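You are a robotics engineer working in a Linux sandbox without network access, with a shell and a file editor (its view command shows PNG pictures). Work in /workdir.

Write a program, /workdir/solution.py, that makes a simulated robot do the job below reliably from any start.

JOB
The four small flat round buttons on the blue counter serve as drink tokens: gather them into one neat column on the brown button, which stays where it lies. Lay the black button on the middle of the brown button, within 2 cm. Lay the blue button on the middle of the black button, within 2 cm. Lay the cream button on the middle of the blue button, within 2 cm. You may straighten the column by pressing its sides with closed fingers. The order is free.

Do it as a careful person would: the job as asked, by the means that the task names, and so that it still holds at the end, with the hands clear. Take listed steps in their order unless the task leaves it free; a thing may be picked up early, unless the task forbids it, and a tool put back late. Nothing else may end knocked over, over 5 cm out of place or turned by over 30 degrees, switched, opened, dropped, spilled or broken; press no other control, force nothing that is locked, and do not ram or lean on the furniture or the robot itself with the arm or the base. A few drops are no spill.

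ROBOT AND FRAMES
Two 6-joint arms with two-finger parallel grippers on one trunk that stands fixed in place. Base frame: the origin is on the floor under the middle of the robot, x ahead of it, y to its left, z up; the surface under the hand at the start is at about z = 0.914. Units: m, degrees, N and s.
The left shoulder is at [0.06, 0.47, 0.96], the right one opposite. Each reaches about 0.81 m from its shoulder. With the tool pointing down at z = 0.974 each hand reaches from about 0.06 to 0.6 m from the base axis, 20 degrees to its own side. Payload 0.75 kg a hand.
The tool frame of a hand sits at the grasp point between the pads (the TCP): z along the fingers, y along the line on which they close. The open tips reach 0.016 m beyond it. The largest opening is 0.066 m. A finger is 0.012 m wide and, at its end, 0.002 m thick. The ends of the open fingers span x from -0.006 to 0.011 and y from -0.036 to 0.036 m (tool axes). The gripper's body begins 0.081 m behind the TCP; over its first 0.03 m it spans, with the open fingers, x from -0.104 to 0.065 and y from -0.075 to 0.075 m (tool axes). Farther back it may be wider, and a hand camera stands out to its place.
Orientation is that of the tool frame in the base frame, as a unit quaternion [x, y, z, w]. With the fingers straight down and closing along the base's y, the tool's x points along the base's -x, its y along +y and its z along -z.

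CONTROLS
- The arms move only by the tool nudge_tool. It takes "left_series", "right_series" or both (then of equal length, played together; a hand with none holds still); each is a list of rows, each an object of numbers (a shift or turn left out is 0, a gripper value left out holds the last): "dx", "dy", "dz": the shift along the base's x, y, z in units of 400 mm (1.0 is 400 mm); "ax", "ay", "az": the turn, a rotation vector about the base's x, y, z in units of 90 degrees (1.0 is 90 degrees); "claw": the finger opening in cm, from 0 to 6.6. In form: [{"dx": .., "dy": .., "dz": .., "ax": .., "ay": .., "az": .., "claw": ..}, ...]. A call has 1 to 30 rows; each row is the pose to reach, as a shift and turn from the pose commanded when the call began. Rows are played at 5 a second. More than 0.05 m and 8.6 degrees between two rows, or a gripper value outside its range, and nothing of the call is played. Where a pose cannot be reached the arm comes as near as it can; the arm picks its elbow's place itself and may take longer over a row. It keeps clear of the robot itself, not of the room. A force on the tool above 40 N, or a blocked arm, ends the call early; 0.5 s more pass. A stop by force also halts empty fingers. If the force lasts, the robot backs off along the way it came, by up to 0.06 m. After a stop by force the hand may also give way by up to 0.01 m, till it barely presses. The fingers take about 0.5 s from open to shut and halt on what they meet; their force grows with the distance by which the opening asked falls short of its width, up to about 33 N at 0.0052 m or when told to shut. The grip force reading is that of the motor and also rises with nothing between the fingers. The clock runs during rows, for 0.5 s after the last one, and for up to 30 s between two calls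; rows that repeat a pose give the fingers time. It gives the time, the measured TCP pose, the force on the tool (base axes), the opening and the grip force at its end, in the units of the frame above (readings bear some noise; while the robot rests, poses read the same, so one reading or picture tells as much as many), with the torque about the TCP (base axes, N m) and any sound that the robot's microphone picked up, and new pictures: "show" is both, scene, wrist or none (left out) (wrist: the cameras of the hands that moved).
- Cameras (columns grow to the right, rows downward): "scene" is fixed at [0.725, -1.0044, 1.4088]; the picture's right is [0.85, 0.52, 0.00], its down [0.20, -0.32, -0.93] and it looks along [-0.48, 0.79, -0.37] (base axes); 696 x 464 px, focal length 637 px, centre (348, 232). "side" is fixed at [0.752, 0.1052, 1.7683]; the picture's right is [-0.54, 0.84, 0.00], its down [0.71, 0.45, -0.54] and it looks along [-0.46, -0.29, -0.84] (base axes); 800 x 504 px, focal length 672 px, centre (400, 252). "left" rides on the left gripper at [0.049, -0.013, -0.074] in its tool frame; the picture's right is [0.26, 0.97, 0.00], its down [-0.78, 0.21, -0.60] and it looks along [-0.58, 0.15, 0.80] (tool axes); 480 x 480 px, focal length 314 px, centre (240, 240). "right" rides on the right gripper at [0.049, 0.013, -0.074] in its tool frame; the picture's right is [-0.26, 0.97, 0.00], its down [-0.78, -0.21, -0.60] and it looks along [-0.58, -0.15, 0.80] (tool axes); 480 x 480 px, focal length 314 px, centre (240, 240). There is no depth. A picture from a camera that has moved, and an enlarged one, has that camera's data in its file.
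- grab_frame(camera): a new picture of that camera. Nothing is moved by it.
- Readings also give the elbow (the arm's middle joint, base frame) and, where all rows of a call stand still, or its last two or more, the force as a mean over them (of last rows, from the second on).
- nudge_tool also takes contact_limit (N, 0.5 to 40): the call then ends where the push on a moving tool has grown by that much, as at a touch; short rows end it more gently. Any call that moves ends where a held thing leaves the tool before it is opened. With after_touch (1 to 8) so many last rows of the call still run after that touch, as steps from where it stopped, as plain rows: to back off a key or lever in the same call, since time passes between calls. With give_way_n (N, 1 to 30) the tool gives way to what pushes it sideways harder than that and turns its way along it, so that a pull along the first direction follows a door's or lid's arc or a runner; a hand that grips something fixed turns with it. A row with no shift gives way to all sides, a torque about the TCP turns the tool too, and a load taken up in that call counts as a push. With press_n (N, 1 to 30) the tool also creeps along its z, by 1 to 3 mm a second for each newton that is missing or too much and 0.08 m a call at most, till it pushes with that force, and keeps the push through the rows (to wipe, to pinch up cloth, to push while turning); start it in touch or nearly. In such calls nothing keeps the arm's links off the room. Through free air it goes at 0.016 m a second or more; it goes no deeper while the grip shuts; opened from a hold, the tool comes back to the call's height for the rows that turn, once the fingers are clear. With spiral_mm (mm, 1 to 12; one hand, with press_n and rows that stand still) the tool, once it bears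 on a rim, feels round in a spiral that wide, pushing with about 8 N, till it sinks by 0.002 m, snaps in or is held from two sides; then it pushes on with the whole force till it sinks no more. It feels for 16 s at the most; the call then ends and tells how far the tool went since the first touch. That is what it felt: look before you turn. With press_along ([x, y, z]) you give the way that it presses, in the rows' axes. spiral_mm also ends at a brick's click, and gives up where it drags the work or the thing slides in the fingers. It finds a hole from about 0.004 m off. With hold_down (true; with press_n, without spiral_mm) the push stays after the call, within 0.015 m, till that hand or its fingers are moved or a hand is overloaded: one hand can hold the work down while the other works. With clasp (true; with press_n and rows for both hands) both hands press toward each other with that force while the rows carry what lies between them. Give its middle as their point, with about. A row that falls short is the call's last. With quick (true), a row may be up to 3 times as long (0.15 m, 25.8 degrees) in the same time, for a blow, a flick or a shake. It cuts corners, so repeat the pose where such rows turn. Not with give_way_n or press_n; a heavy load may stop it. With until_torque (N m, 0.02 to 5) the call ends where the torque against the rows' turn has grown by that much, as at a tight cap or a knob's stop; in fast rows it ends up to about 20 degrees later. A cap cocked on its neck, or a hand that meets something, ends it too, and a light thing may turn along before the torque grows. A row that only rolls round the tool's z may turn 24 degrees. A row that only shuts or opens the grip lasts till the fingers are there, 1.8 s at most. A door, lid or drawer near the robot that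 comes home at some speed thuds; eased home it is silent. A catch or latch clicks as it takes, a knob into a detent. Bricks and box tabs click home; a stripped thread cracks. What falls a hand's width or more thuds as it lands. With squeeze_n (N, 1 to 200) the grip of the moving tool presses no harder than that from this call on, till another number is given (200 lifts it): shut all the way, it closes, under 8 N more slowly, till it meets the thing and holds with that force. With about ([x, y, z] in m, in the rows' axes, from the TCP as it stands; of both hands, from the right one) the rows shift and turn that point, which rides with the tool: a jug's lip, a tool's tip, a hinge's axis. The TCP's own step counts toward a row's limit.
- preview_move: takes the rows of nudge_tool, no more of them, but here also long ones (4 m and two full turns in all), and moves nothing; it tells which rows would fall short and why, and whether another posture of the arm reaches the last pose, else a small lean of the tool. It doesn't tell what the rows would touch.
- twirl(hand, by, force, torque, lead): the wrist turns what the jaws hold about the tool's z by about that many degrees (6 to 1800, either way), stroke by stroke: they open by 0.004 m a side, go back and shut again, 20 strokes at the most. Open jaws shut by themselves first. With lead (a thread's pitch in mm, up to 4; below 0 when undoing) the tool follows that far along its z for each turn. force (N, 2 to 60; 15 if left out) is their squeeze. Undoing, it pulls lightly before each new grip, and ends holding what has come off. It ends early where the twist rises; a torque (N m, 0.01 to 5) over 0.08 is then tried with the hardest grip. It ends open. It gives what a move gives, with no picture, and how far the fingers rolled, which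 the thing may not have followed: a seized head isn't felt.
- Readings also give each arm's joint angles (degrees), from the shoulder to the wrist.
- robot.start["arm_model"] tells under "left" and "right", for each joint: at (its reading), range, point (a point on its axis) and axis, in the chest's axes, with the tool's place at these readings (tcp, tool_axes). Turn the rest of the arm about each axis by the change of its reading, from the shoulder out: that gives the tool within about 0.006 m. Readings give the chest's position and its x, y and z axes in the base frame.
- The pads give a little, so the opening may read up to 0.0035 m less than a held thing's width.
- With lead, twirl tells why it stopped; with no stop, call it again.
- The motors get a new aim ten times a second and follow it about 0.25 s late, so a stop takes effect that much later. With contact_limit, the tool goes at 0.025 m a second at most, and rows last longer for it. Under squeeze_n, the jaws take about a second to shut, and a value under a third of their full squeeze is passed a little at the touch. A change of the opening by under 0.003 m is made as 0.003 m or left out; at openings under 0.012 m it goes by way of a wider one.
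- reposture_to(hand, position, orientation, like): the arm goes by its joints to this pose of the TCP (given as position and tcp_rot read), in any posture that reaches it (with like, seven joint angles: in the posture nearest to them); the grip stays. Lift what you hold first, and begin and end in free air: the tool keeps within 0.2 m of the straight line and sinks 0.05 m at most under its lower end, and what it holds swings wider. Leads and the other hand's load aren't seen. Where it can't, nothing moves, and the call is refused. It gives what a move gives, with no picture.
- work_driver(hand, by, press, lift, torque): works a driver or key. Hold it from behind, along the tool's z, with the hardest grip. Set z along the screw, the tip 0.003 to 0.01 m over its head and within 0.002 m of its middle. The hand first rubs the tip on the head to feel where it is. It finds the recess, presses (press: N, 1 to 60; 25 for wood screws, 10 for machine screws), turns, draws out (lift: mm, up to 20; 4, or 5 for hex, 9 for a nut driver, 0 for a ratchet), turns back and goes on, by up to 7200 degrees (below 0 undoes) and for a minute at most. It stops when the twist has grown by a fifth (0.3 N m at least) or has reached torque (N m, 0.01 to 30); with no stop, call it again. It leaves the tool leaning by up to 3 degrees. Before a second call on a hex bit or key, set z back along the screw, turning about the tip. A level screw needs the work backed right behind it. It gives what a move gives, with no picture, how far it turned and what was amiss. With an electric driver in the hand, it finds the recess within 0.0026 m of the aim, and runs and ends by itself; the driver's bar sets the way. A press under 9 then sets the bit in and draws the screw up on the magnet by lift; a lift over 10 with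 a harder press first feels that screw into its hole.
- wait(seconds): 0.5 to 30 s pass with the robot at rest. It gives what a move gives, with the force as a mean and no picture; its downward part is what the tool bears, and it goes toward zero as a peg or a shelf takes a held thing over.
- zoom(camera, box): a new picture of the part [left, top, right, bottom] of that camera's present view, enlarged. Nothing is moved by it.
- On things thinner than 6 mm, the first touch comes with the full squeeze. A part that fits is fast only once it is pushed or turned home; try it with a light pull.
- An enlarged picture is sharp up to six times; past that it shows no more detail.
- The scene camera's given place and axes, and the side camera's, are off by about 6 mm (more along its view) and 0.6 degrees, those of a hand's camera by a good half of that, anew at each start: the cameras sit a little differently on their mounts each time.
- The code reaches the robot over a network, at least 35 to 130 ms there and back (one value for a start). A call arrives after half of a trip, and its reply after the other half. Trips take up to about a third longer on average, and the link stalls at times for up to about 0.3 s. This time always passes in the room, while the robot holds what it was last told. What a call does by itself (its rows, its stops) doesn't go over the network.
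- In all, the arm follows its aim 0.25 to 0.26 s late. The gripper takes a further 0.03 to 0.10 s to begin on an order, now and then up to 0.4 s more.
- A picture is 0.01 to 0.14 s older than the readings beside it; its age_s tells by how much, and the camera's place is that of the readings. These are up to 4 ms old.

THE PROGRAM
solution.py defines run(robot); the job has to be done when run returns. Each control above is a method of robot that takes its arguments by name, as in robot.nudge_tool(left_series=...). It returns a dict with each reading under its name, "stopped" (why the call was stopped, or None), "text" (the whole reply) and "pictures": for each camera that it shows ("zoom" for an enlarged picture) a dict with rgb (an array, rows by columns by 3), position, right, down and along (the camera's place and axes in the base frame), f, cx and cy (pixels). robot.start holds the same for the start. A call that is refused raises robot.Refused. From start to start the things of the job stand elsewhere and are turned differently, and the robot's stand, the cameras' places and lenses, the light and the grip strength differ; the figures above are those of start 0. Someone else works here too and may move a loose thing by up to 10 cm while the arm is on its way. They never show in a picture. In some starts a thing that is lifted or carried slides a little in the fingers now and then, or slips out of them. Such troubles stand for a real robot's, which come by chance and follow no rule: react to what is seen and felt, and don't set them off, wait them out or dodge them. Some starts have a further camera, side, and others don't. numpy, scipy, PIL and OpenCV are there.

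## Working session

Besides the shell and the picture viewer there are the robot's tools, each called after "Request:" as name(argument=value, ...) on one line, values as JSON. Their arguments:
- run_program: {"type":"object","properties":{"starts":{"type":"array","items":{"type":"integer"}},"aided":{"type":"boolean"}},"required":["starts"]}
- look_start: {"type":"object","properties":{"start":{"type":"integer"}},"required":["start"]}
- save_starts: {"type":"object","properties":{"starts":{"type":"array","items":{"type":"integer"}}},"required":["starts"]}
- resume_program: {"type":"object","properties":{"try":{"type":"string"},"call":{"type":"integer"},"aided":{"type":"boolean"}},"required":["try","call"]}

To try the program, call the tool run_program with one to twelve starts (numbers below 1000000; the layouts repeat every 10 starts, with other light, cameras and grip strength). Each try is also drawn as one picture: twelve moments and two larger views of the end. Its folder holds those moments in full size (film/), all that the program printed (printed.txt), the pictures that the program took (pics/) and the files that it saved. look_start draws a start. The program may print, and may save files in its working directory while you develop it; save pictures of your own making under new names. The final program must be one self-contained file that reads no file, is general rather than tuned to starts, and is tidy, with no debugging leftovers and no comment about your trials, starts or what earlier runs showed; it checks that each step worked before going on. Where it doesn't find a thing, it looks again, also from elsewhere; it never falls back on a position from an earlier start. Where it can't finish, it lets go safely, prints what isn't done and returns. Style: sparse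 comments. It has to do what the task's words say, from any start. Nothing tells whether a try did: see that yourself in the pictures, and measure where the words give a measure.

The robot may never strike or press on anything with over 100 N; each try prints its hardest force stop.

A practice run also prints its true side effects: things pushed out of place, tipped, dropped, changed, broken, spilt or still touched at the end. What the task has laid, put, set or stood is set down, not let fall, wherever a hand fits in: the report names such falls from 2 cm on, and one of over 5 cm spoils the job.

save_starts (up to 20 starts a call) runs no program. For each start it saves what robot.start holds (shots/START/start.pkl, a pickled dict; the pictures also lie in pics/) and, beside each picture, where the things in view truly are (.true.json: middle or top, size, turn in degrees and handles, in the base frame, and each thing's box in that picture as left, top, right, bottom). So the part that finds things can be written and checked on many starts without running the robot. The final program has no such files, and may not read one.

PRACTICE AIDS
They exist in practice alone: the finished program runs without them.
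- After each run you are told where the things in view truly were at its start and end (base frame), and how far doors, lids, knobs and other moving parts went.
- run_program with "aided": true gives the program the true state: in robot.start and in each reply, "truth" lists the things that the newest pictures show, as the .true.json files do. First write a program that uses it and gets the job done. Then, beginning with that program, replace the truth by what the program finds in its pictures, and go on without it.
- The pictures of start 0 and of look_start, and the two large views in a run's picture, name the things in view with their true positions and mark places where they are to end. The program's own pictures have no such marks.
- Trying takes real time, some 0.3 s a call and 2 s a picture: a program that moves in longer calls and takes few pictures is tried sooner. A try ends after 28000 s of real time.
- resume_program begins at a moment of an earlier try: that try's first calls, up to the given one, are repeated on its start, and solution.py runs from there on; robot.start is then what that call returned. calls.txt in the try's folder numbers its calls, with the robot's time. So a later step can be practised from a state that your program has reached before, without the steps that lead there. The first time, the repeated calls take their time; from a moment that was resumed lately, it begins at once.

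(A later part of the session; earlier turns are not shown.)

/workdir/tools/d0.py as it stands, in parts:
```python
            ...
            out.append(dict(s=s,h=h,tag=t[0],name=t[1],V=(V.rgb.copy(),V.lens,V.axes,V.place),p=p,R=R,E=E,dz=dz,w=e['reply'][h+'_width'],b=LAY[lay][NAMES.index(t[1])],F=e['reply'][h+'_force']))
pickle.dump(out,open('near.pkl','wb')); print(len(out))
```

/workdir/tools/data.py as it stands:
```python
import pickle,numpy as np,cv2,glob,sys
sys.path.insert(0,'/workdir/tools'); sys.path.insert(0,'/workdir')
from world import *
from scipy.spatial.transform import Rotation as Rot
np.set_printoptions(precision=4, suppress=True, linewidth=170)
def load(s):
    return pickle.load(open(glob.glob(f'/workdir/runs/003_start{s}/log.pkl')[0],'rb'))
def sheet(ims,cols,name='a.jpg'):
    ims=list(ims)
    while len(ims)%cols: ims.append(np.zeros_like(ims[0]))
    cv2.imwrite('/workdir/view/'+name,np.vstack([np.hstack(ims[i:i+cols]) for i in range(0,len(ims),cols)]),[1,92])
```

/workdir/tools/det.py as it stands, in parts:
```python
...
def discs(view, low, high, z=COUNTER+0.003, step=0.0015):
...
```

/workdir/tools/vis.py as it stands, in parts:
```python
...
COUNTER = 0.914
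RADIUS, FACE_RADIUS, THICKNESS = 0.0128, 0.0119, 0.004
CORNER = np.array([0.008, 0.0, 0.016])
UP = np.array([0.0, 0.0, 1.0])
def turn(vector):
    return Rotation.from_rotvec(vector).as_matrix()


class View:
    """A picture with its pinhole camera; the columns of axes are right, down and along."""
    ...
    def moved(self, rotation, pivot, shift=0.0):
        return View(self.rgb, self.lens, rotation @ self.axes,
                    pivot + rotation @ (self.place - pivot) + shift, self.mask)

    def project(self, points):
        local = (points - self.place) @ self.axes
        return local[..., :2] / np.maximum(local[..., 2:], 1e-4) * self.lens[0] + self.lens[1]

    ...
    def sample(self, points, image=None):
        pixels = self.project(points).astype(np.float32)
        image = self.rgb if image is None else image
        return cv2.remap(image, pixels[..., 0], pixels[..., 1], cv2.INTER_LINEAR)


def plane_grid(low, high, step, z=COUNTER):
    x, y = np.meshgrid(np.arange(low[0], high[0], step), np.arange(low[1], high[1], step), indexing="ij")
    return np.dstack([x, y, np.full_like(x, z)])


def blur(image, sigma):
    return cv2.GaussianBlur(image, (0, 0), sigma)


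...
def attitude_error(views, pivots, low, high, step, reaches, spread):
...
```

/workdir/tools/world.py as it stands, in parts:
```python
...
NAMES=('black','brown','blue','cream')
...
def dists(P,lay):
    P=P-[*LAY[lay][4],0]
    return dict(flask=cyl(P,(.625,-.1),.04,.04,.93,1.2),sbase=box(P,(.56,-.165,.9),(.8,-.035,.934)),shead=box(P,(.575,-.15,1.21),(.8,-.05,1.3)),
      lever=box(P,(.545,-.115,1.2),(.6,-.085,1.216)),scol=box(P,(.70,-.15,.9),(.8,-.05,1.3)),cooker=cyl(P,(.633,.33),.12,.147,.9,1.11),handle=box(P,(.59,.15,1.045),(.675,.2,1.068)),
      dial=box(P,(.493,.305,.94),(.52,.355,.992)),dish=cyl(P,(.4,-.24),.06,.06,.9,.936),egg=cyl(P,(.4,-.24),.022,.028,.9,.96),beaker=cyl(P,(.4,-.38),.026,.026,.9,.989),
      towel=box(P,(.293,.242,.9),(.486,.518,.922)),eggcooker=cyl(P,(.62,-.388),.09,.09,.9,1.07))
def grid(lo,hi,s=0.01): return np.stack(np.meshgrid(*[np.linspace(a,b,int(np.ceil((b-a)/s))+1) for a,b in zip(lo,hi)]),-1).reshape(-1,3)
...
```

View /workdir/view/a.jpg

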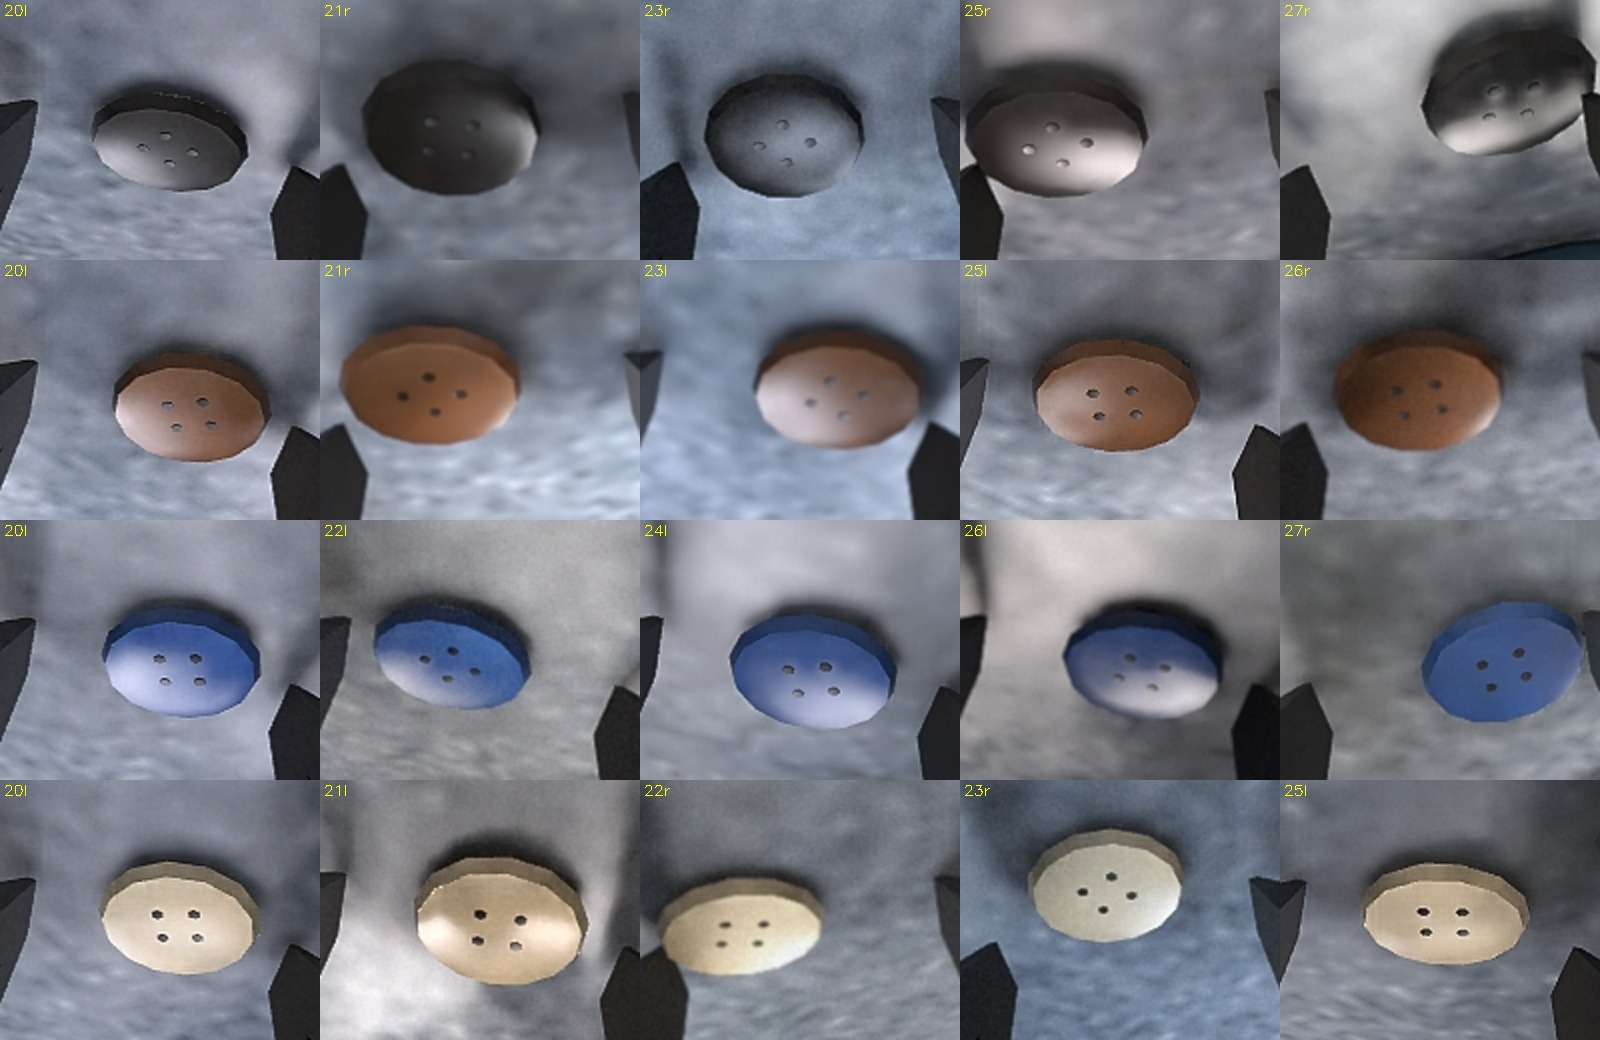

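```bash
cd /workdir/tools && cat > fit.py <<'E'
from vis import *
from scipy.optimize import minimize
from scipy.ndimage import map_coordinates
def circle(radius, z, angles):
    return np.column_stack([radius * np.cos(angles), radius * np.sin(angles), np.full(len(angles), z)])

def fit_outline(view, foot, reach=0.004, depth=0.008, tilt=np.eye(3)):
    """The middle of a button's underside, from its rim and the near half of its foot, and how well they show."""
    tone = np.sqrt(view.rgb.astype(np.float32) + 8) @ TONE
    for span in (1.0, 0.3):
        ray = (foot - view.place) / np.linalg.norm(foot - view.place)
        near = np.arctan2(-ray[1], -ray[0])
        rim, arc = np.linspace(0, 2 * np.pi, 56, endpoint=False), near + np.radians(np.linspace(-80, 80, 25))
        def outline(centre, lag=0.0):
            return view.project(centre + np.vstack([circle(FACE_RADIUS, THICKNESS, rim + lag), circle(RADIUS, 0, arc + lag)]) @ tilt.T)
        pixels = outline(foot)
        along = outline(foot, 0.01) - pixels
        along /= np.linalg.norm(along, axis=1, keepdims=True)
        across = along[:, ::-1] * [1, -1]
        offsets = np.arange(-30, 30.1, 0.5)
        strip = (pixels[:, None] + across[:, None] * offsets[:, None]).astype(np.float32)
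        def read(image, shift):
            at = strip + np.float32(shift * along[:, None])
            return cv2.remap(image, at[..., 0], at[..., 1], cv2.INTER_LINEAR)
        profile = np.mean([read(tone, s) for s in (-1.5, 0, 1.5)], axis=0)
        edge = np.linalg.norm(gaussian_filter1d(profile, 1.6, axis=1, order=1), axis=2) * 2
        seen = read(view.mask, 0) > 0
        edge = np.where(seen, edge / (gaussian_filter1d(edge, 8, axis=1) + 0.15), 0.5)
        side = np.cross(ray, UP); side /= np.linalg.norm(side)
        basis = np.array([side * reach, np.cross(ray, side) * reach, ray * depth]) * span
        slope = np.array([((outline(foot + 0.01 * b) - pixels) * across).sum(1) * 100 for b in basis])
        def support(x):
            index = (x @ slope + 30) * 2
            rows = np.broadcast_to(np.arange(len(pixels)), index.shape)
            return map_coordinates(edge, [rows, index], order=1).mean(-1)
        steps = np.stack(np.meshgrid(*[np.linspace(-1, 1, n) for n in (21, 21, 7)]), -1).reshape(-1, 3)
        x = steps[support(steps).argmax()]
        x = minimize(lambda x: -support(x), x, method="Nelder-Mead", options=dict(xatol=0.005, fatol=1e-4, initial_simplex=x + 0.1 * np.eye(4, 3))).x
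        foot = foot + x @ basis
    return foot, support(x), outline(foot)
from scipy.ndimage import gaussian_filter1d
TONE=np.array([[1/3,1/3,1/3],[1,-1,0],[0,1,-1]],np.float32).T*np.float32([1,1.2,1.2])
def mask_fingers(V,p,R,w):
    w=w/2
    for sd in (-1,1):
        P=np.array([[x_,sd*(w+y_),z_] for x_,y_,z_ in ((.0085,0,.016),(.0085,.002,.016),(-.002,0,.016),(-.002,.002,.016),(.017,0,-.03),(.017,.028,-.03),(-.032,0,-.05),(-.032,.03,-.05),(.017,.03,-.05))])
        cv2.fillConvexPoly(V.mask,cv2.convexHull(V.project(p+P@R.T).astype(np.int32)),0)
    V.mask=cv2.erode(V.mask,np.ones((5,5),np.uint8))
E
cat > d2.py <<'E'
from data import *; from fit import *; from det import discs
import time
N=pickle.load(open('near.pkl','rb')); res={}; ims=[]
for q in N:
    V=View(*q['V']); mask_fingers(V,q['p'],q['R'],q['w']); V=V.moved(q['E'],q['p']); R=q['E']@q['R']; key=(q['s'],q['h'],q['name'])
    if q['tag']=='far' or (key not in res):
        b=np.array(q['b']); D=[d for d in discs(V,b-.07,b+.07) if np.linalg.norm(d[0][:2]-b)<.03]
        if not D: print('miss',key,q['tag']); continue
        f=max(D,key=lambda d:d[1])[0]*[1,1,0]+[0,0,COUNTER]; res[key]={}
    else: f=list(res[key].values())[-1][0]
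    t=time.time(); f,sc,o=fit_outline(V,f,depth=.012); dt=time.time()-t
    tip=min((q['p']+R@(CORNER+[0,sd*q['w']/2,0]))[2] for sd in(-1,1))
    res[key][q['tag']]=(f,sc,tip,q['F'][2])
    if q['tag']=='touch':
        u=o.mean(0).astype(int); im=cv2.resize(V.rgb[u[1]-45:u[1]+45,u[0]-55:u[0]+55],None,fx=2,fy=2,interpolation=cv2.INTER_CUBIC)[:,:,::-1].copy()
        for a in (o-u+[55,45]+.5)*2-.5: im[int(round(a[1])),int(round(a[0]))]=(0,255,0)
        cv2.putText(im,f"{q['s']}{q['h'][0]} {1000*(tip-f[2]):.1f}",(3,15),0,.5,(0,255,255)); ims.append(im)
for k,r in res.items():
    f=r['touch'][0]
    print(k[0],k[1][0],k[2][:3],'tip %5.1f F %4.1f'%(1000*(r['touch'][2]-f[2]),r['touch'][3]),*[np.round((r[t][0]-f)*1000,1) for t in('hi','lo') if t in r],*['%.2f'%v[1] for v in r.values()])
print(dt); sheet(ims[:56],8)
E
python3 d2.py
```

```text
20 l bla tip  -0.4 F 11.5 [-5.7  5.3  9.8] [-0.   0.1  1.2] 1.63 1.65 1.65 1.87
20 l bro tip  -1.4 F 12.1 [0.1 0.5 1.8] [0.  0.2 0.9] 1.66 1.80 1.81 2.00
20 l blu tip  -0.9 F 11.1 [-0.5  0.7  2.5] [-0.   0.3  1.1] 1.55 1.69 1.70 1.78
20 l cre tip  -1.2 F 11.5 [-0.2  0.9  2. ] [-0.2  0.5  1.2] 1.81 1.92 1.89 2.03
20 r bla tip  -0.7 F 15.1 [-5.5 -2.5  9.6] [-5.  -2.4  7.2] 1.51 1.60 1.57 1.24
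20 r bro tip  -0.9 F 15.4 [-1.   0.8  1.2] [-0.9  0.3  0.9] 1.32 1.38 1.42 1.33
20 r cre tip  -1.0 F 10.4 [-1.   0.8  2.3] [-0.7  0.5  0.9] 1.53 1.61 1.58 1.59
21 l bla tip  -0.1 F  5.8 [-9.   8.6 16.1] [0.4 0.  0.7] 1.71 1.12 1.85 1.83
21 l bro tip   1.8 F  5.1 [ 0.6 -0.4  1.5] [ 0.4 -0.5  0.6] 1.76 1.74 1.87 1.98
21 l blu tip  -1.3 F 15.8 [ 0.6 -0.4  1.1] [ 0.4 -0.2  0.7] 1.73 1.82 1.88 1.86
21 l cre tip  -1.6 F 14.0 [0.1 0.1 1.6] [0.1 0.4 0.6] 1.49 1.70 1.48 1.76
21 r bla tip  -1.2 F 16.6 [-4.6 -1.9  8.4] [-0.5  0.2  1.2] 1.56 1.38 1.37 1.25
21 r bro tip  -0.5 F 14.2 [-1. -0.  2.] [-0.7 -0.1  1.2] 1.36 1.34 1.41 1.34
22 l bla tip   0.9 F  5.9 [-3.2  6.6  8.1] [0.6 0.4 0.4] 1.65 1.51 1.49 1.59
22 l bro tip  -1.0 F 17.4 [1.4 1.7 1.6] [0.6 1.  1.2] 1.50 1.60 1.62 1.60
22 l blu tip  -0.9 F 14.8 [-4.9  6.2  9.7] [0.4 0.9 1.1] 1.38 1.25 1.54 1.62
22 l cre tip  -1.6 F 13.6 [0.5 1.2 2.6] [0.2 0.8 1.7] 1.68 1.69 1.70 1.86
22 r bla tip  -1.0 F 15.8 [-5.3 -1.8  9.6] [-0.2  0.7  0.3] 1.48 1.53 1.44 1.36
22 r bro tip   3.6 F  7.0 [-0.6  1.1  1. ] [-0.3  0.6  0.6] 1.29 1.38 1.36 1.35
22 r cre tip  -1.6 F 11.6 [-0.3  2.2  1.5] [0.1 1.7 0.6] 1.50 1.40 1.49 1.52
23 l bro tip  -0.5 F 14.4 [0.4 0.8 1.5] [0.2 0.4 0.5] 1.36 1.44 1.44 1.48
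23 l blu tip  -0.8 F 15.1 [0.6 0.2 1.2] [0.2 0.2 0.7] 1.34 1.34 1.35 1.35
23 l cre tip  -1.2 F 14.5 [0.8 0.  2.3] [0.5 0.  0.3] 1.35 1.43 1.28 1.44
23 r bla tip  -1.6 F 15.1 [-0.4  0.8  0.7] [ 0.2  0.8 -0.6] 1.81 1.74 1.63 1.38
23 r bro tip  -1.2 F 14.6 [-1.1  0.5  1.5] [-0.6  0.   0.8] 1.48 1.40 1.33 1.54
23 r cre tip   4.2 F  3.6 [-0.2  0.6  1.7] [-0.   0.4  0.7] 1.73 1.72 1.70 1.85
24 l bla tip  -1.2 F 14.2 [-4.6  4.5  9.1] [0.2 0.3 0.6] 1.68 1.73 1.68 1.76
24 l bro tip  -1.4 F 13.7 [0.5 0.5 1.3] [ 0.3 -0.   1. ] 1.59 1.69 1.66 1.63
24 l blu tip  -1.4 F 15.6 [0.2 0.5 0.4] [-0.3  0.1  0.8] 1.49 1.54 1.53 1.63
24 l cre tip  -1.5 F 10.0 [-0.   0.4  1.8] [-0.5  0.3  1.4] 1.84 1.90 1.90 2.12
24 r bla tip  -1.3 F 14.1 [-4.5 -4.4  9.3] [-0.2  0.   0.9] 1.73 1.70 1.59 1.74
25 l bro tip  -1.4 F 15.2 [-0.5 -0.9  1.3] [-0.2 -0.3  0.7] 1.62 1.67 1.69 1.79
25 l blu tip  -1.5 F 13.3 [ 0.  -1.4  1.3] [ 0.2 -0.4  0.5] 1.52 1.62 1.53 1.72
25 l cre tip  -1.3 F  9.2 [-0.8 -0.6  1.6] [-0.4 -0.4  0.6] 1.75 1.84 1.73 1.89
25 r bla tip  -1.2 F 14.8 [-5.7 -1.2  8.9] [-0.3  0.8  0.5] 1.75 1.67 1.65 1.43
25 r bro tip  -1.7 F 15.1 [-1.   1.   1.3] [-0.8  0.5  0.5] 1.54 1.65 1.64 1.58
25 r cre tip  -1.3 F 14.0 [0.7 1.6 0.1] [-1.   0.2  1.2] 1.68 1.58 1.47 1.49
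26 l bla tip  -0.9 F 13.9 [ 1.3 -2.1 -0.5] [ 0.9 -1.1 -0.1] 1.51 1.48 1.32 1.36
26 l bro tip  -0.9 F 15.9 [-0.8 -0.3  1.7] [-0.6 -0.3  0.6] 1.54 1.58 1.63 1.63
26 l blu tip  -1.1 F 16.7 [ 0.1 -0.8  1.1] [ 0.  -0.2  0.5] 1.41 1.51 1.45 1.48
26 l cre tip  -1.3 F 11.4 [-0.9 -0.5  2.5] [-0.5 -0.6  1.2] 1.32 1.44 1.34 1.54
26 r bla tip  -1.0 F 13.8 [-5.1 -3.4  8.1] [-0.9 -0.   1.4] 1.46 1.33 1.30 1.42
26 r bro tip  -0.7 F 14.8 [-0.5  0.2  1.6] [-0.3 -0.   1.6] 1.35 1.27 1.36 1.33
27 l blu tip  -1.0 F 14.7 [ 0.3 -0.   1.9] [0.1 0.3 1.2] 1.43 1.36 1.43 1.51
27 r bla tip  -0.8 F 10.6 [ 5.  -2.8 -1.7] [ 4.9 -2.  -2.4] 1.60 1.72 1.49 1.12
27 r bro tip  -1.0 F 18.7 [ 0.4 -0.6  0.9] [-0.  -0.   0.7] 1.50 1.51 1.54 1.53
27 r blu tip  -1.0 F 15.2 [ 0.3 -0.3  1. ] [0.3 0.  0.5] 1.43 1.40 1.29 1.22
27 r cre tip  -1.7 F 14.1 [ 0.2 -1.2  1.6] [ 0.2 -0.6  0.8] 1.63 1.60 1.58 1.83
28 l bla tip   0.9 F  5.6 [-5.1  4.9  9.7] [0.4 0.3 0.4] 1.66 1.69 1.62 1.78
28 l bro tip  -1.2 F 17.2 [0.3 0.2 1.5] [-0.1  0.3  0.9] 1.53 1.63 1.64 1.57
28 l blu tip  -1.0 F 12.3 [-7.3  3.1 10.2] [-0.   0.4  1.3] 1.36 1.46 1.46 1.57
28 l cre tip  -0.8 F 13.2 [-0.3  0.6  2.5] [-0.2  0.4  1.4] 1.78 1.84 1.84 1.88
28 r bla tip  -0.9 F  9.1 [-5.4 -2.5  8.8] [-0.3  0.3  0.7] 1.69 1.69 1.58 1.62
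29 l bro tip   3.8 F  7.4 [1.  0.5 1.4] [0.5 0.5 0.4] 1.64 1.71 1.74 1.78
29 l blu tip  -0.3 F  8.3 [0.1 1.1 1. ] [0.  0.5 0.7] 1.63 1.68 1.61 1.57
29 r bla tip  -1.5 F 17.2 [ 0.1 -0.7  1.8] [-0.1 -0.4  0.9] 1.97 1.90 1.84 1.71
29 r bro tip  -0.7 F  7.7 [ 0.2 -1.   1.6] [ 0.1 -0.4  0.8] 1.41 1.53 1.52 1.59
29 r cre tip  -0.8 F 13.3 [-0.4 -0.9  2.5] [ 0.  -0.7  1.2] 1.70 1.55 1.62 1.77
0.07183289527893066
```

View /workdir/view/a.jpg

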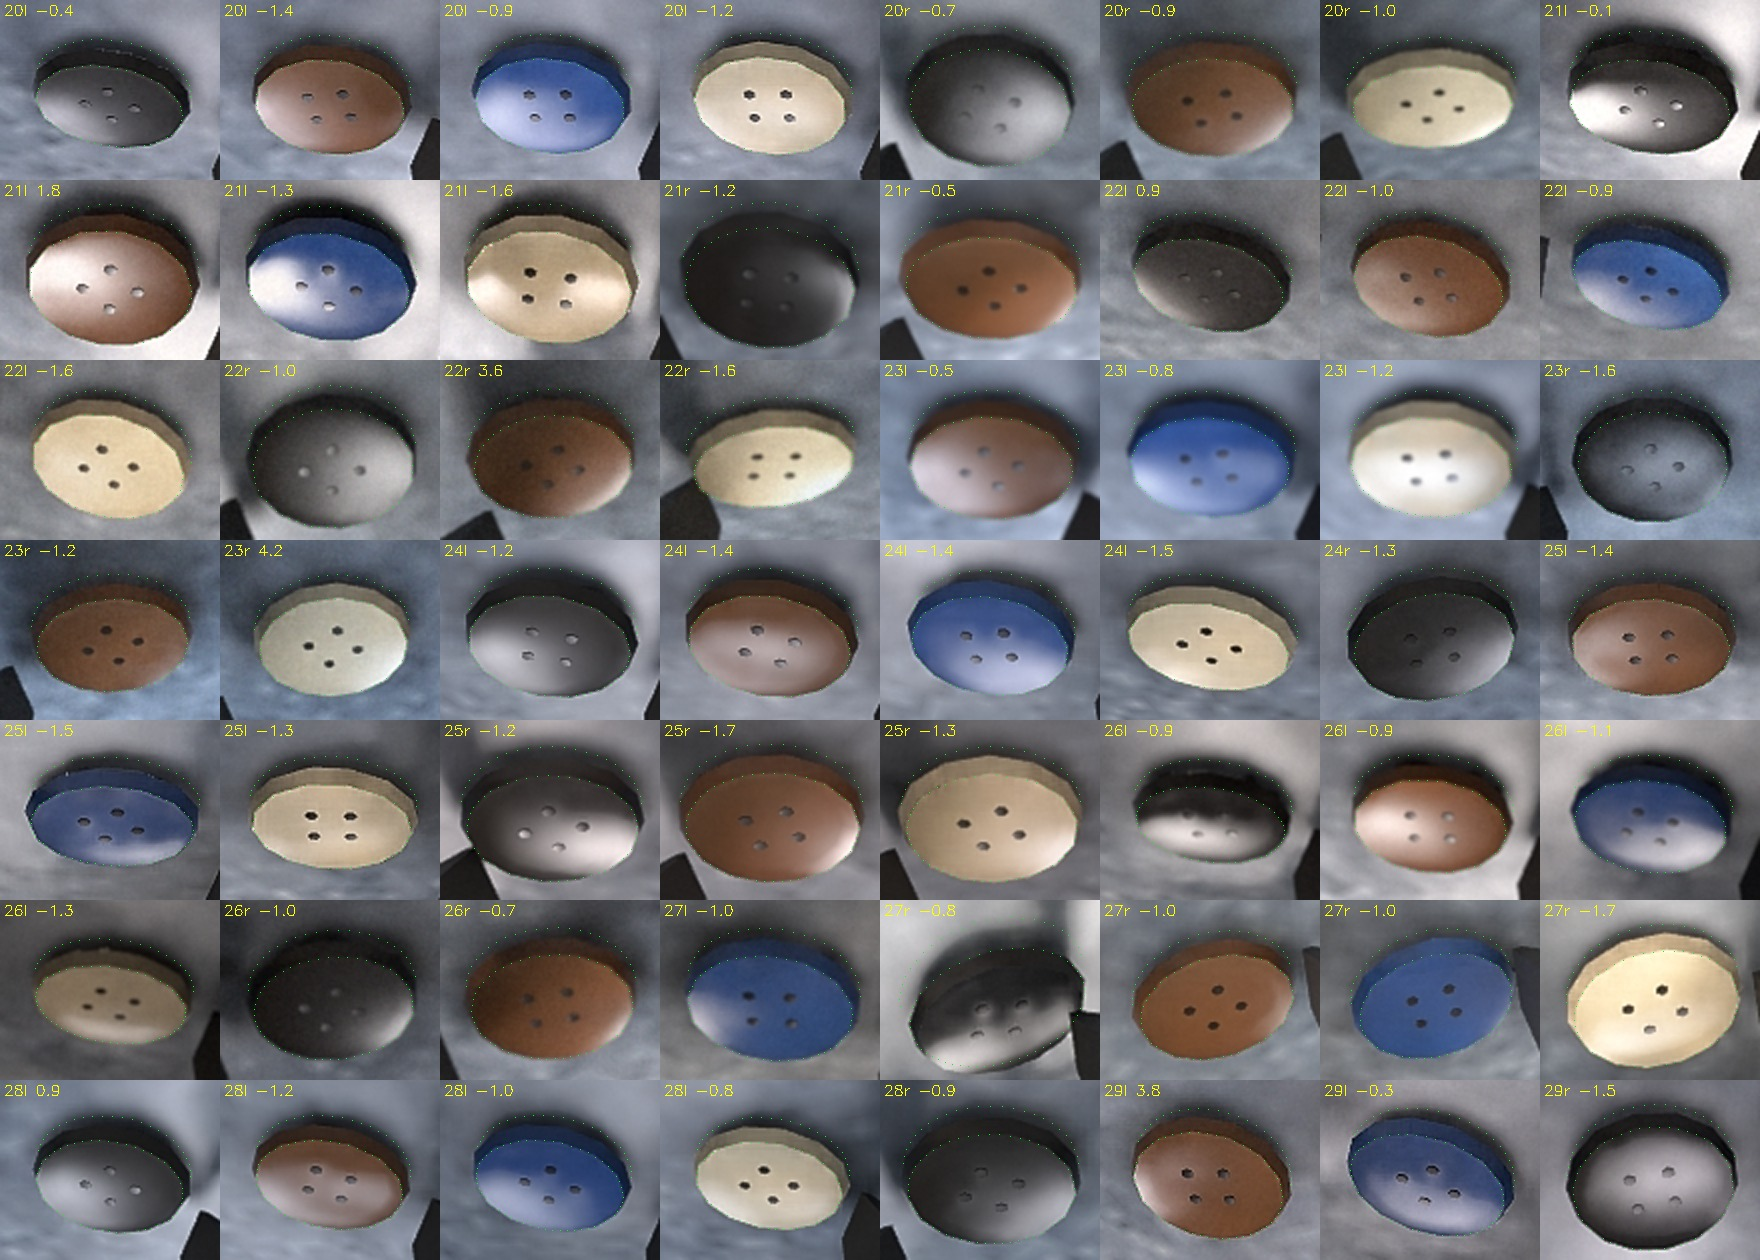

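```bash
cd /workdir/tools && cat > d3.py <<'E'
from data import *; import fit; from fit import *; from det import discs
import sys
N=pickle.load(open('near.pkl','rb')); P={}
for q in N:
    V=View(*q['V']); mask_fingers(V,q['p'],q['R'],q['w']); V=V.moved(q['E'],q['p']); R=q['E']@q['R']; key=(q['s'],q['h'],q['name'])
    if key not in P:
        b=np.array(q['b']); D=[d for d in discs(V,b-.07,b+.07) if np.linalg.norm(d[0][:2]-b)<.03]
        P[key]=dict(f=max(D,key=lambda d:d[1])[0]*[1,1,0]+[0,0,COUNTER])
    P[key][q['tag']]=(V,min((q['p']+R@(CORNER+[0,sd*q['w']/2,0]))[2] for sd in(-1,1)),q['F'][2])
def ev(fr,r,th,sel=lambda k:True,verbose=False):
    fit.FACE_RADIUS,fit.RADIUS,fit.THICKNESS=fr,r,th; out=[];K=[]
    for k,v in P.items():
        if not sel(k): continue
        f=v['f']; F=[];S=[]
        for t in('far','hi','lo','touch'):
            f,s,_=fit_outline(v[t][0],f,depth=.012); F.append(f);S.append(s)
        out.append([np.mean(S),*[(a[2]-F[3][2])*1000 for a in F[:3]],(v['touch'][1]-F[3][2])*1000 if v['touch'][2]>9 else np.nan]); K.append(k)
    o=np.array(out); print(fr,r,th,'S %.3f'%o[:,0].mean(),'med',np.nanmedian(o[:,1:],0).round(2),'mad',(1.48*np.nanmedian(abs(o[:,1:]-np.nanmedian(o[:,1:],0)),0)).round(2),'bad',(abs(o[:,1:4])>3).sum(0),flush=True)
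    if verbose:
        for nm in NAMES:
            m=o[[k[2]==nm for k in K]]; print('  ',nm,np.nanmedian(m[:,1:],0).round(2),np.nanstd(m[:,1:],0).round(2))
        print([(k,a[1:4].round(1).tolist()) for k,a in zip(K,o) if abs(a[1:4]).max()>3])
if __name__=='__main__':
  for fr,r,th in ((.0121,.0128,.004),(.0121,.0128,.0035),(.0121,.0128,.003),(.0121,.0128,.0026),(.0121,.0125,.003),(.0121,.0131,.003),(.0121,.0131,.0026),(.0121,.0125,.0035)):
    ev(fr,r,th,lambda k:k[2]!='black')
E
python3 d3.py
```

```text
0.0121 0.0128 0.004 S 1.624 med [-0.86  0.63  0.4  -0.25] mad [1.87 0.39 0.39 0.35] bad [5 1 0]
0.0121 0.0128 0.0035 S 1.675 med [-0.47  0.64  0.29 -0.74] mad [1.04 0.44 0.27 0.37] bad [1 0 0]
0.0121 0.0128 0.003 S 1.752 med [ 0.41  0.98  0.55 -1.09] mad [1.21 0.28 0.34 0.46] bad [0 0 0]
0.0121 0.0128 0.0026 S 1.807 med [ 1.07  1.21  0.7  -1.58] mad [1.32 0.36 0.27 0.36] bad [1 0 0]
0.0121 0.0125 0.003 S 1.768 med [ 1.27  1.44  0.85 -1.22] mad [1.06 0.44 0.3  0.33] bad [3 0 0]
0.0121 0.0131 0.003 S 1.673 med [-0.51  0.44  0.18 -1.13] mad [1.09 0.37 0.38 0.34] bad [0 0 0]
0.0121 0.0131 0.0026 S 1.754 med [ 0.13  0.76  0.43 -1.33] mad [1.28 0.44 0.28 0.42] bad [0 0 0]
0.0121 0.0125 0.0035 S 1.717 med [ 0.49  1.07  0.54 -0.75] mad [0.93 0.4  0.38 0.37] bad [0 0 0]
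```

```bash
cd /workdir/tools && sed -i 's/circle(RADIUS, 0, arc + lag)/circle(RADIUS, WAIST, arc + lag)/' fit.py && echo "WAIST=0.0016" >> fit.py && sed -i 's/fit.FACE_RADIUS,fit.RADIUS,fit.THICKNESS=fr,r,th/fit.FACE_RADIUS,fit.RADIUS,fit.WAIST=fr,r,th/' d3.py && cat > d4.py <<'E'
from d3 import *
for fr,r,th in ((.0123,.0128,.0016),(.0123,.013,.0016),(.0123,.0128,.0020),(.0123,.013,.002),(.0122,.0128,.0018),(.0124,.013,.0018)):
    ev(fr,r,th,lambda k:k[2]!='black')
ev(.0123,.0129,.0018,verbose=True)
E
python3 d4.py
```

```text
0.0123 0.0128 0.0016 S 1.767 med [0.37 0.7  0.43 0.51] mad [1.27 0.32 0.3  0.35] bad [0 0 0]
0.0123 0.013 0.0016 S 1.815 med [-0.09  0.37  0.25  0.66] mad [1.26 0.29 0.32 0.44] bad [0 0 0]
0.0123 0.0128 0.002 S 1.691 med [0.78 0.89 0.43 0.33] mad [1.19 0.22 0.32 0.37] bad [1 0 0]
0.0123 0.013 0.002 S 1.774 med [0.27 0.48 0.28 0.41] mad [1.29 0.29 0.32 0.38] bad [0 0 0]
0.0122 0.0128 0.0018 S 1.777 med [ 0.88  1.01  0.54 -0.  ] mad [1.31 0.38 0.33 0.37] bad [2 0 0]
0.0124 0.013 0.0018 S 1.768 med [-0.4   0.2   0.1   0.94] mad [1.17 0.3  0.27 0.35] bad [0 0 0]
0.0123 0.0129 0.0018 S 1.781 med [0.12 0.59 0.32 0.44] mad [1.29 0.34 0.28 0.35] bad [3 0 1]
   black [-0.04  0.71  0.27  0.52] [3.69 0.66 1.18 0.36]
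   brown [-0.79  0.49  0.37  0.65] [0.62 0.18 0.22 0.33]
   blue [0.33 0.53 0.27 0.47] [0.49 0.46 0.28 0.34]
   cream [1.37 0.77 0.38 0.15] [0.78 0.39 0.31 0.32]
[((20, 'right', 'black'), [10.3, 0.9, 0.4]), ((21, 'right', 'black'), [6.5, 1.0, 0.4]), ((26, 'left', 'black'), [-2.8, -0.4, 4.6]), ((26, 'right', 'black'), [8.4, 0.1, 0.5])]
```

```bash
cd /workdir/tools
cat > e0.py <<'E'
from data import *; from cal import *
cal=pickle.load(open('cal.pkl','rb')); out={}
for s in range(20,30):
    log=load(s); lay=log[0]['lay']
    for h in('left','right'):
        S=[e for e in log if e['tag']=='survey' and e['hand']==h]; d,x=cal[s,h]; L=[]
        for e in S:
            V,p,R=mk(e,d); L.append(((V.rgb.copy(),V.lens,V.axes,V.place),p,R))
        out[s,h]=(L,lay)
pickle.dump(out,open('surv.pkl','wb'))
ims=[]
for k in((26,'left'),(23,'right'),(27,'right')): ims+=[cv2.resize(v[0][0],(330,330),interpolation=cv2.INTER_AREA)[::-1,::-1,::-1] for v in out[k][0][:5]]
sheet(ims,5)
E
python3 e0.py
```

```text
(no output)
```

View /workdir/view/a.jpg

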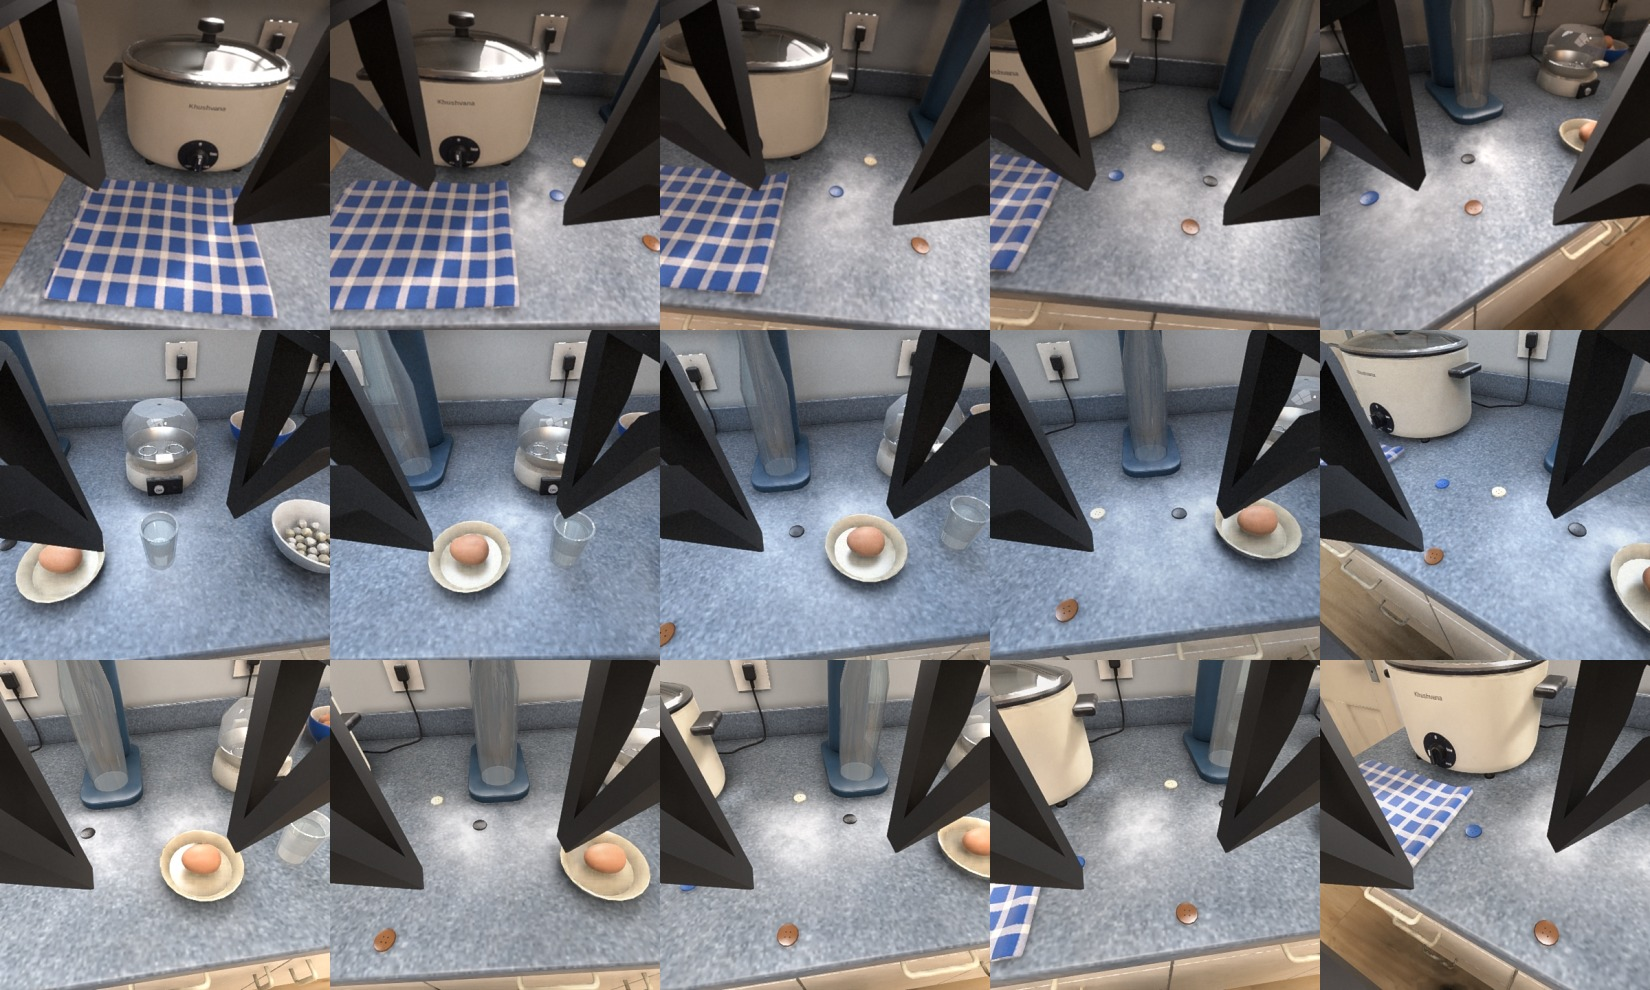

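```bash
cd /workdir/tools && cat > e1.py <<'E'
from data import *; from fit import *
import time
S=pickle.load(open('surv.pkl','rb')); C={}
for (s,h),(L,lay) in S.items():
    sg=1 if h=='left' else -1; V=[];P=[]
    for v,p,R in L[:5]:
        v=View(*v); mask_fingers(v,p,R,.066); V.append(v); P.append(p)
    x,n,m=attitude_error(V,P,(0.22,sg*0.2-0.4),(0.68,sg*0.2+0.4),0.001,(0.025,0.005),4)
    W=[v.moved(turn(sl[:3])@turn(x[:3]),p,sl[3:]+x[3]*UP) for v,p,sl in zip(V,P,x[4:].reshape(-1,6))]
    C[s,h]=(W,lay,x); print(s,h[0],np.degrees(x[:3]).round(1),round(x[3]*1000,1),n,m,end='; ')
pickle.dump(C,open('survc.pkl','wb'))
E
python3 e1.py; cat > e2.py <<'E'
from data import *; from fit import *
import time, itertools
C=pickle.load(open('survc.pkl','rb')); ims=[]
def flat_map(views, grid, step):
    fine=[]
    for v in views:
        grey = np.log(v.sample(grid, cv2.cvtColor(v.rgb, cv2.COLOR_RGB2GRAY).astype(np.float32)) + 5)
        ok=v.sample(grid,v.mask)
        f=np.clip(blur(grey,.7)-blur(grey,2.),-.02,.02)*ok
        fine.append((f/np.sqrt(blur(f*f,4)+1e-6),ok))
    best=np.zeros(grid.shape[:2],np.float32)
    for (a,oa),(b,ob) in itertools.combinations(fine,2):
        m=np.max([blur(a*np.roll(b,s,(0,1)),4) for s in itertools.product(range(-2,3),repeat=2)],0)
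        best=np.maximum(best,m)
    return best
for (s,h),(W,lay,x) in C.items():
    if s not in(23,26,27,29,24,21): continue
    t=time.time(); g=plane_grid((.2,-.5),(.76,.5),.002); b=flat_map(W,g,.002)
    im=cv2.applyColorMap(np.uint8(np.clip(b,0,1)*255),cv2.COLORMAP_JET)
    D=dists(g+[0,0,.1],lay); D0=dists(g+[0,0,.01],lay)
    o=(np.min(list(D0.values()),0)<.002)|(dists(g+[0,0,.14],lay)['handle']<.002)
    im[o^(cv2.erode(o.astype(np.uint8),np.ones((3,3)))>0)]=255
    ims.append(im[::-1,::-1])
print(time.time()-t); sheet(ims,4)
E
python3 e2.py
```

```text
20 l [-1.7 -0.3  1.4] -3.2 883 992; 20 r [-1.1 -2.   2.2] -9.0 813 887; 21 l [-1.5 -0.4  2. ] -4.0 866 971; 21 r [-0.6 -1.9  0.8] -8.7 815 891; 22 l [-2.1  2.1  0.4] 6.4 938 1101; 22 r [-0.1 -2.1 -2. ] -10.6 806 880; 23 l [-1.6 -1.7 -1.3] -7.8 899 1030; 23 r [-1.  -2.  -0.5] -8.3 764 851; 24 l [-1.8  0.5 -1.6] 1.1 1091 1198; 24 r [-2.  -0.8  0.8] -1.9 789 903; 25 l [ 3.8 -1.8 -2.9] -11.1 716 916; 25 r [-1.2 -2.8 -0.5] -11.8 858 946; 26 l [-0.7 -1.1 -0.6] -5.2 928 1060; 26 r [-1.5 -0.5  0.8] -3.1 829 875; 27 l [-1.1  0.4 -1.8] 0.7 800 978; 27 r [-0.6  2.7 -1.5] 12.2 1161 1222; 28 l [-2.5 -0.3  4.8] -3.3 992 1157; 28 r [-1.5 -3.   1.6] -11.6 659 783; 29 l [-3.7  3.4  4.1] 10.0 665 988; 29 r [-1.4  1.3  2.8] 6.7 959 1055; 0.8744504451751709
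```

View /workdir/view/a.jpg

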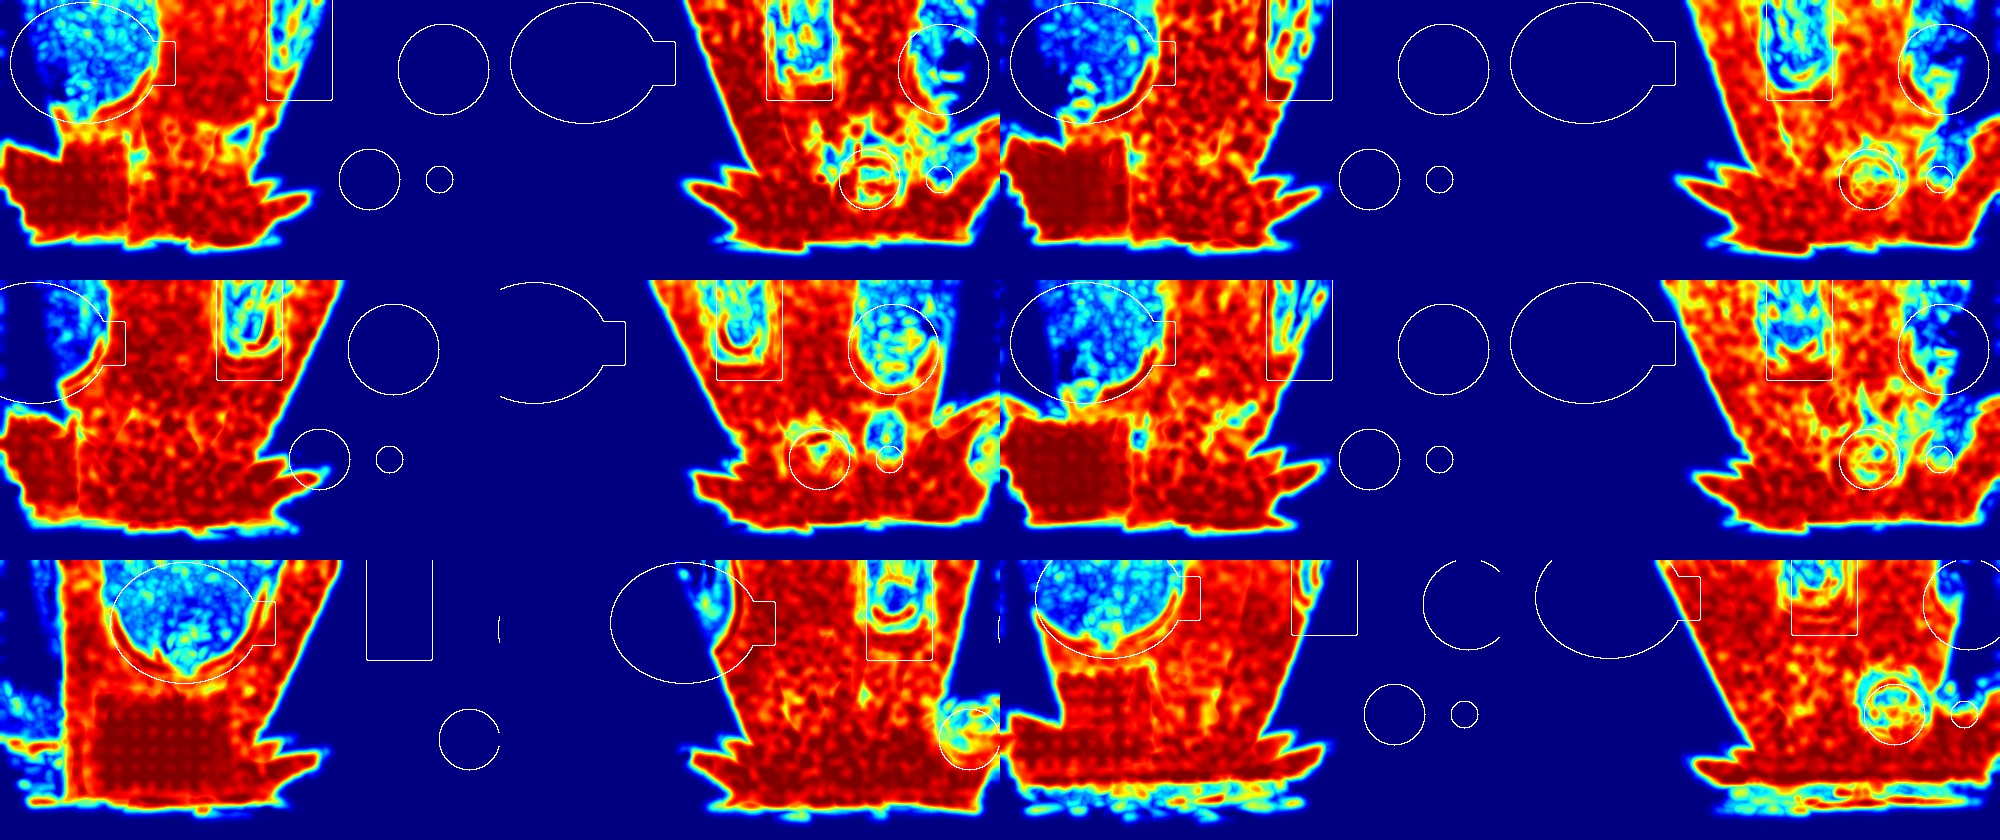

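```bash
cd /workdir/tools && cat > st.py <<'E'
from fit import *
def stereo_points(a, b, size=400, f=250.0):
    """Surface points seen in both of two neighbouring views."""
    baseline = np.linalg.norm(b.place - a.place)
    right = (b.place - a.place) / baseline
    along = a.axes[:, 2] + b.axes[:, 2]
    along -= right * (along @ right)
    along /= np.linalg.norm(along)
    count = 16 * int(np.ceil(f * baseline / 0.16 / 16))
    u, v = np.meshgrid(np.arange(-count, size) - size / 2, np.arange(size) - size / 2)
    rays = along + (u[..., None] * right + v[..., None] * np.cross(along, right)) / f
    images = [w.sample(w.place + rays) for w in (a, b)]
    matcher = cv2.StereoSGBM_create(0, count, 5, 600, 2400, 1, 15, 15, 100, 1, cv2.STEREO_SGBM_MODE_HH)
    shift = matcher.compute(*images) / 16
    good = shift > f * baseline / 1.0
    points = a.place + rays[good] * (f * baseline / shift[good])[:, None]
    for w in (a, b):
        points = points[lookup(w,points) > 0]
    return points
def lookup(w,points):
    u=np.round(w.project(points)).astype(int); ok=((u>=0)&(u<480)).all(1); u=np.clip(u,0,479)
    return w.mask[u[:,1],u[:,0]]*ok
E
cat > e3.py <<'E'
from data import *; from st import *
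import time, itertools
C=pickle.load(open('survc.pkl','rb')); ims=[]
for (s,h),(W,lay,x) in C.items():
    if s not in(23,26,27,29,24,21): continue
    t=time.time(); g=plane_grid((.2,-.5),(.76,.5),.002)
    vox=np.zeros((56,100,40),int)
    for a,b in zip(W[:3],W[1:4]):
        P=stereo_points(a,b); I=np.floor((P-[.2,-.5,COUNTER-.005])/.01).astype(int); I=I[((I>=0)&(I<vox.shape)).all(1)]
        c=np.zeros_like(vox); np.add.at(c,tuple(I.T),1); vox+=c>=4
    H=np.where((vox>=1).any(2),39-np.argmax(vox[:,:,::-1]>=1,2),-1)
    im=cv2.applyColorMap(np.uint8(np.clip(H/20,0,1)*255),cv2.COLORMAP_JET); im[H<0]=0; im=cv2.resize(im,None,fx=5,fy=5,interpolation=0)
    D0=dists(g+[0,0,.01],lay)
    o=((np.min(list(D0.values()),0)<.002)|(dists(g+[0,0,.14],lay)['handle']<.002))[:280,:500]
    im[o^(cv2.erode(o.astype(np.uint8),np.ones((3,3)))>0)]=255
    ims.append(im[::-1,::-1])
print(time.time()-t); sheet(ims,4)
E
python3 e3.py
```

```text
1.1417438983917236
```

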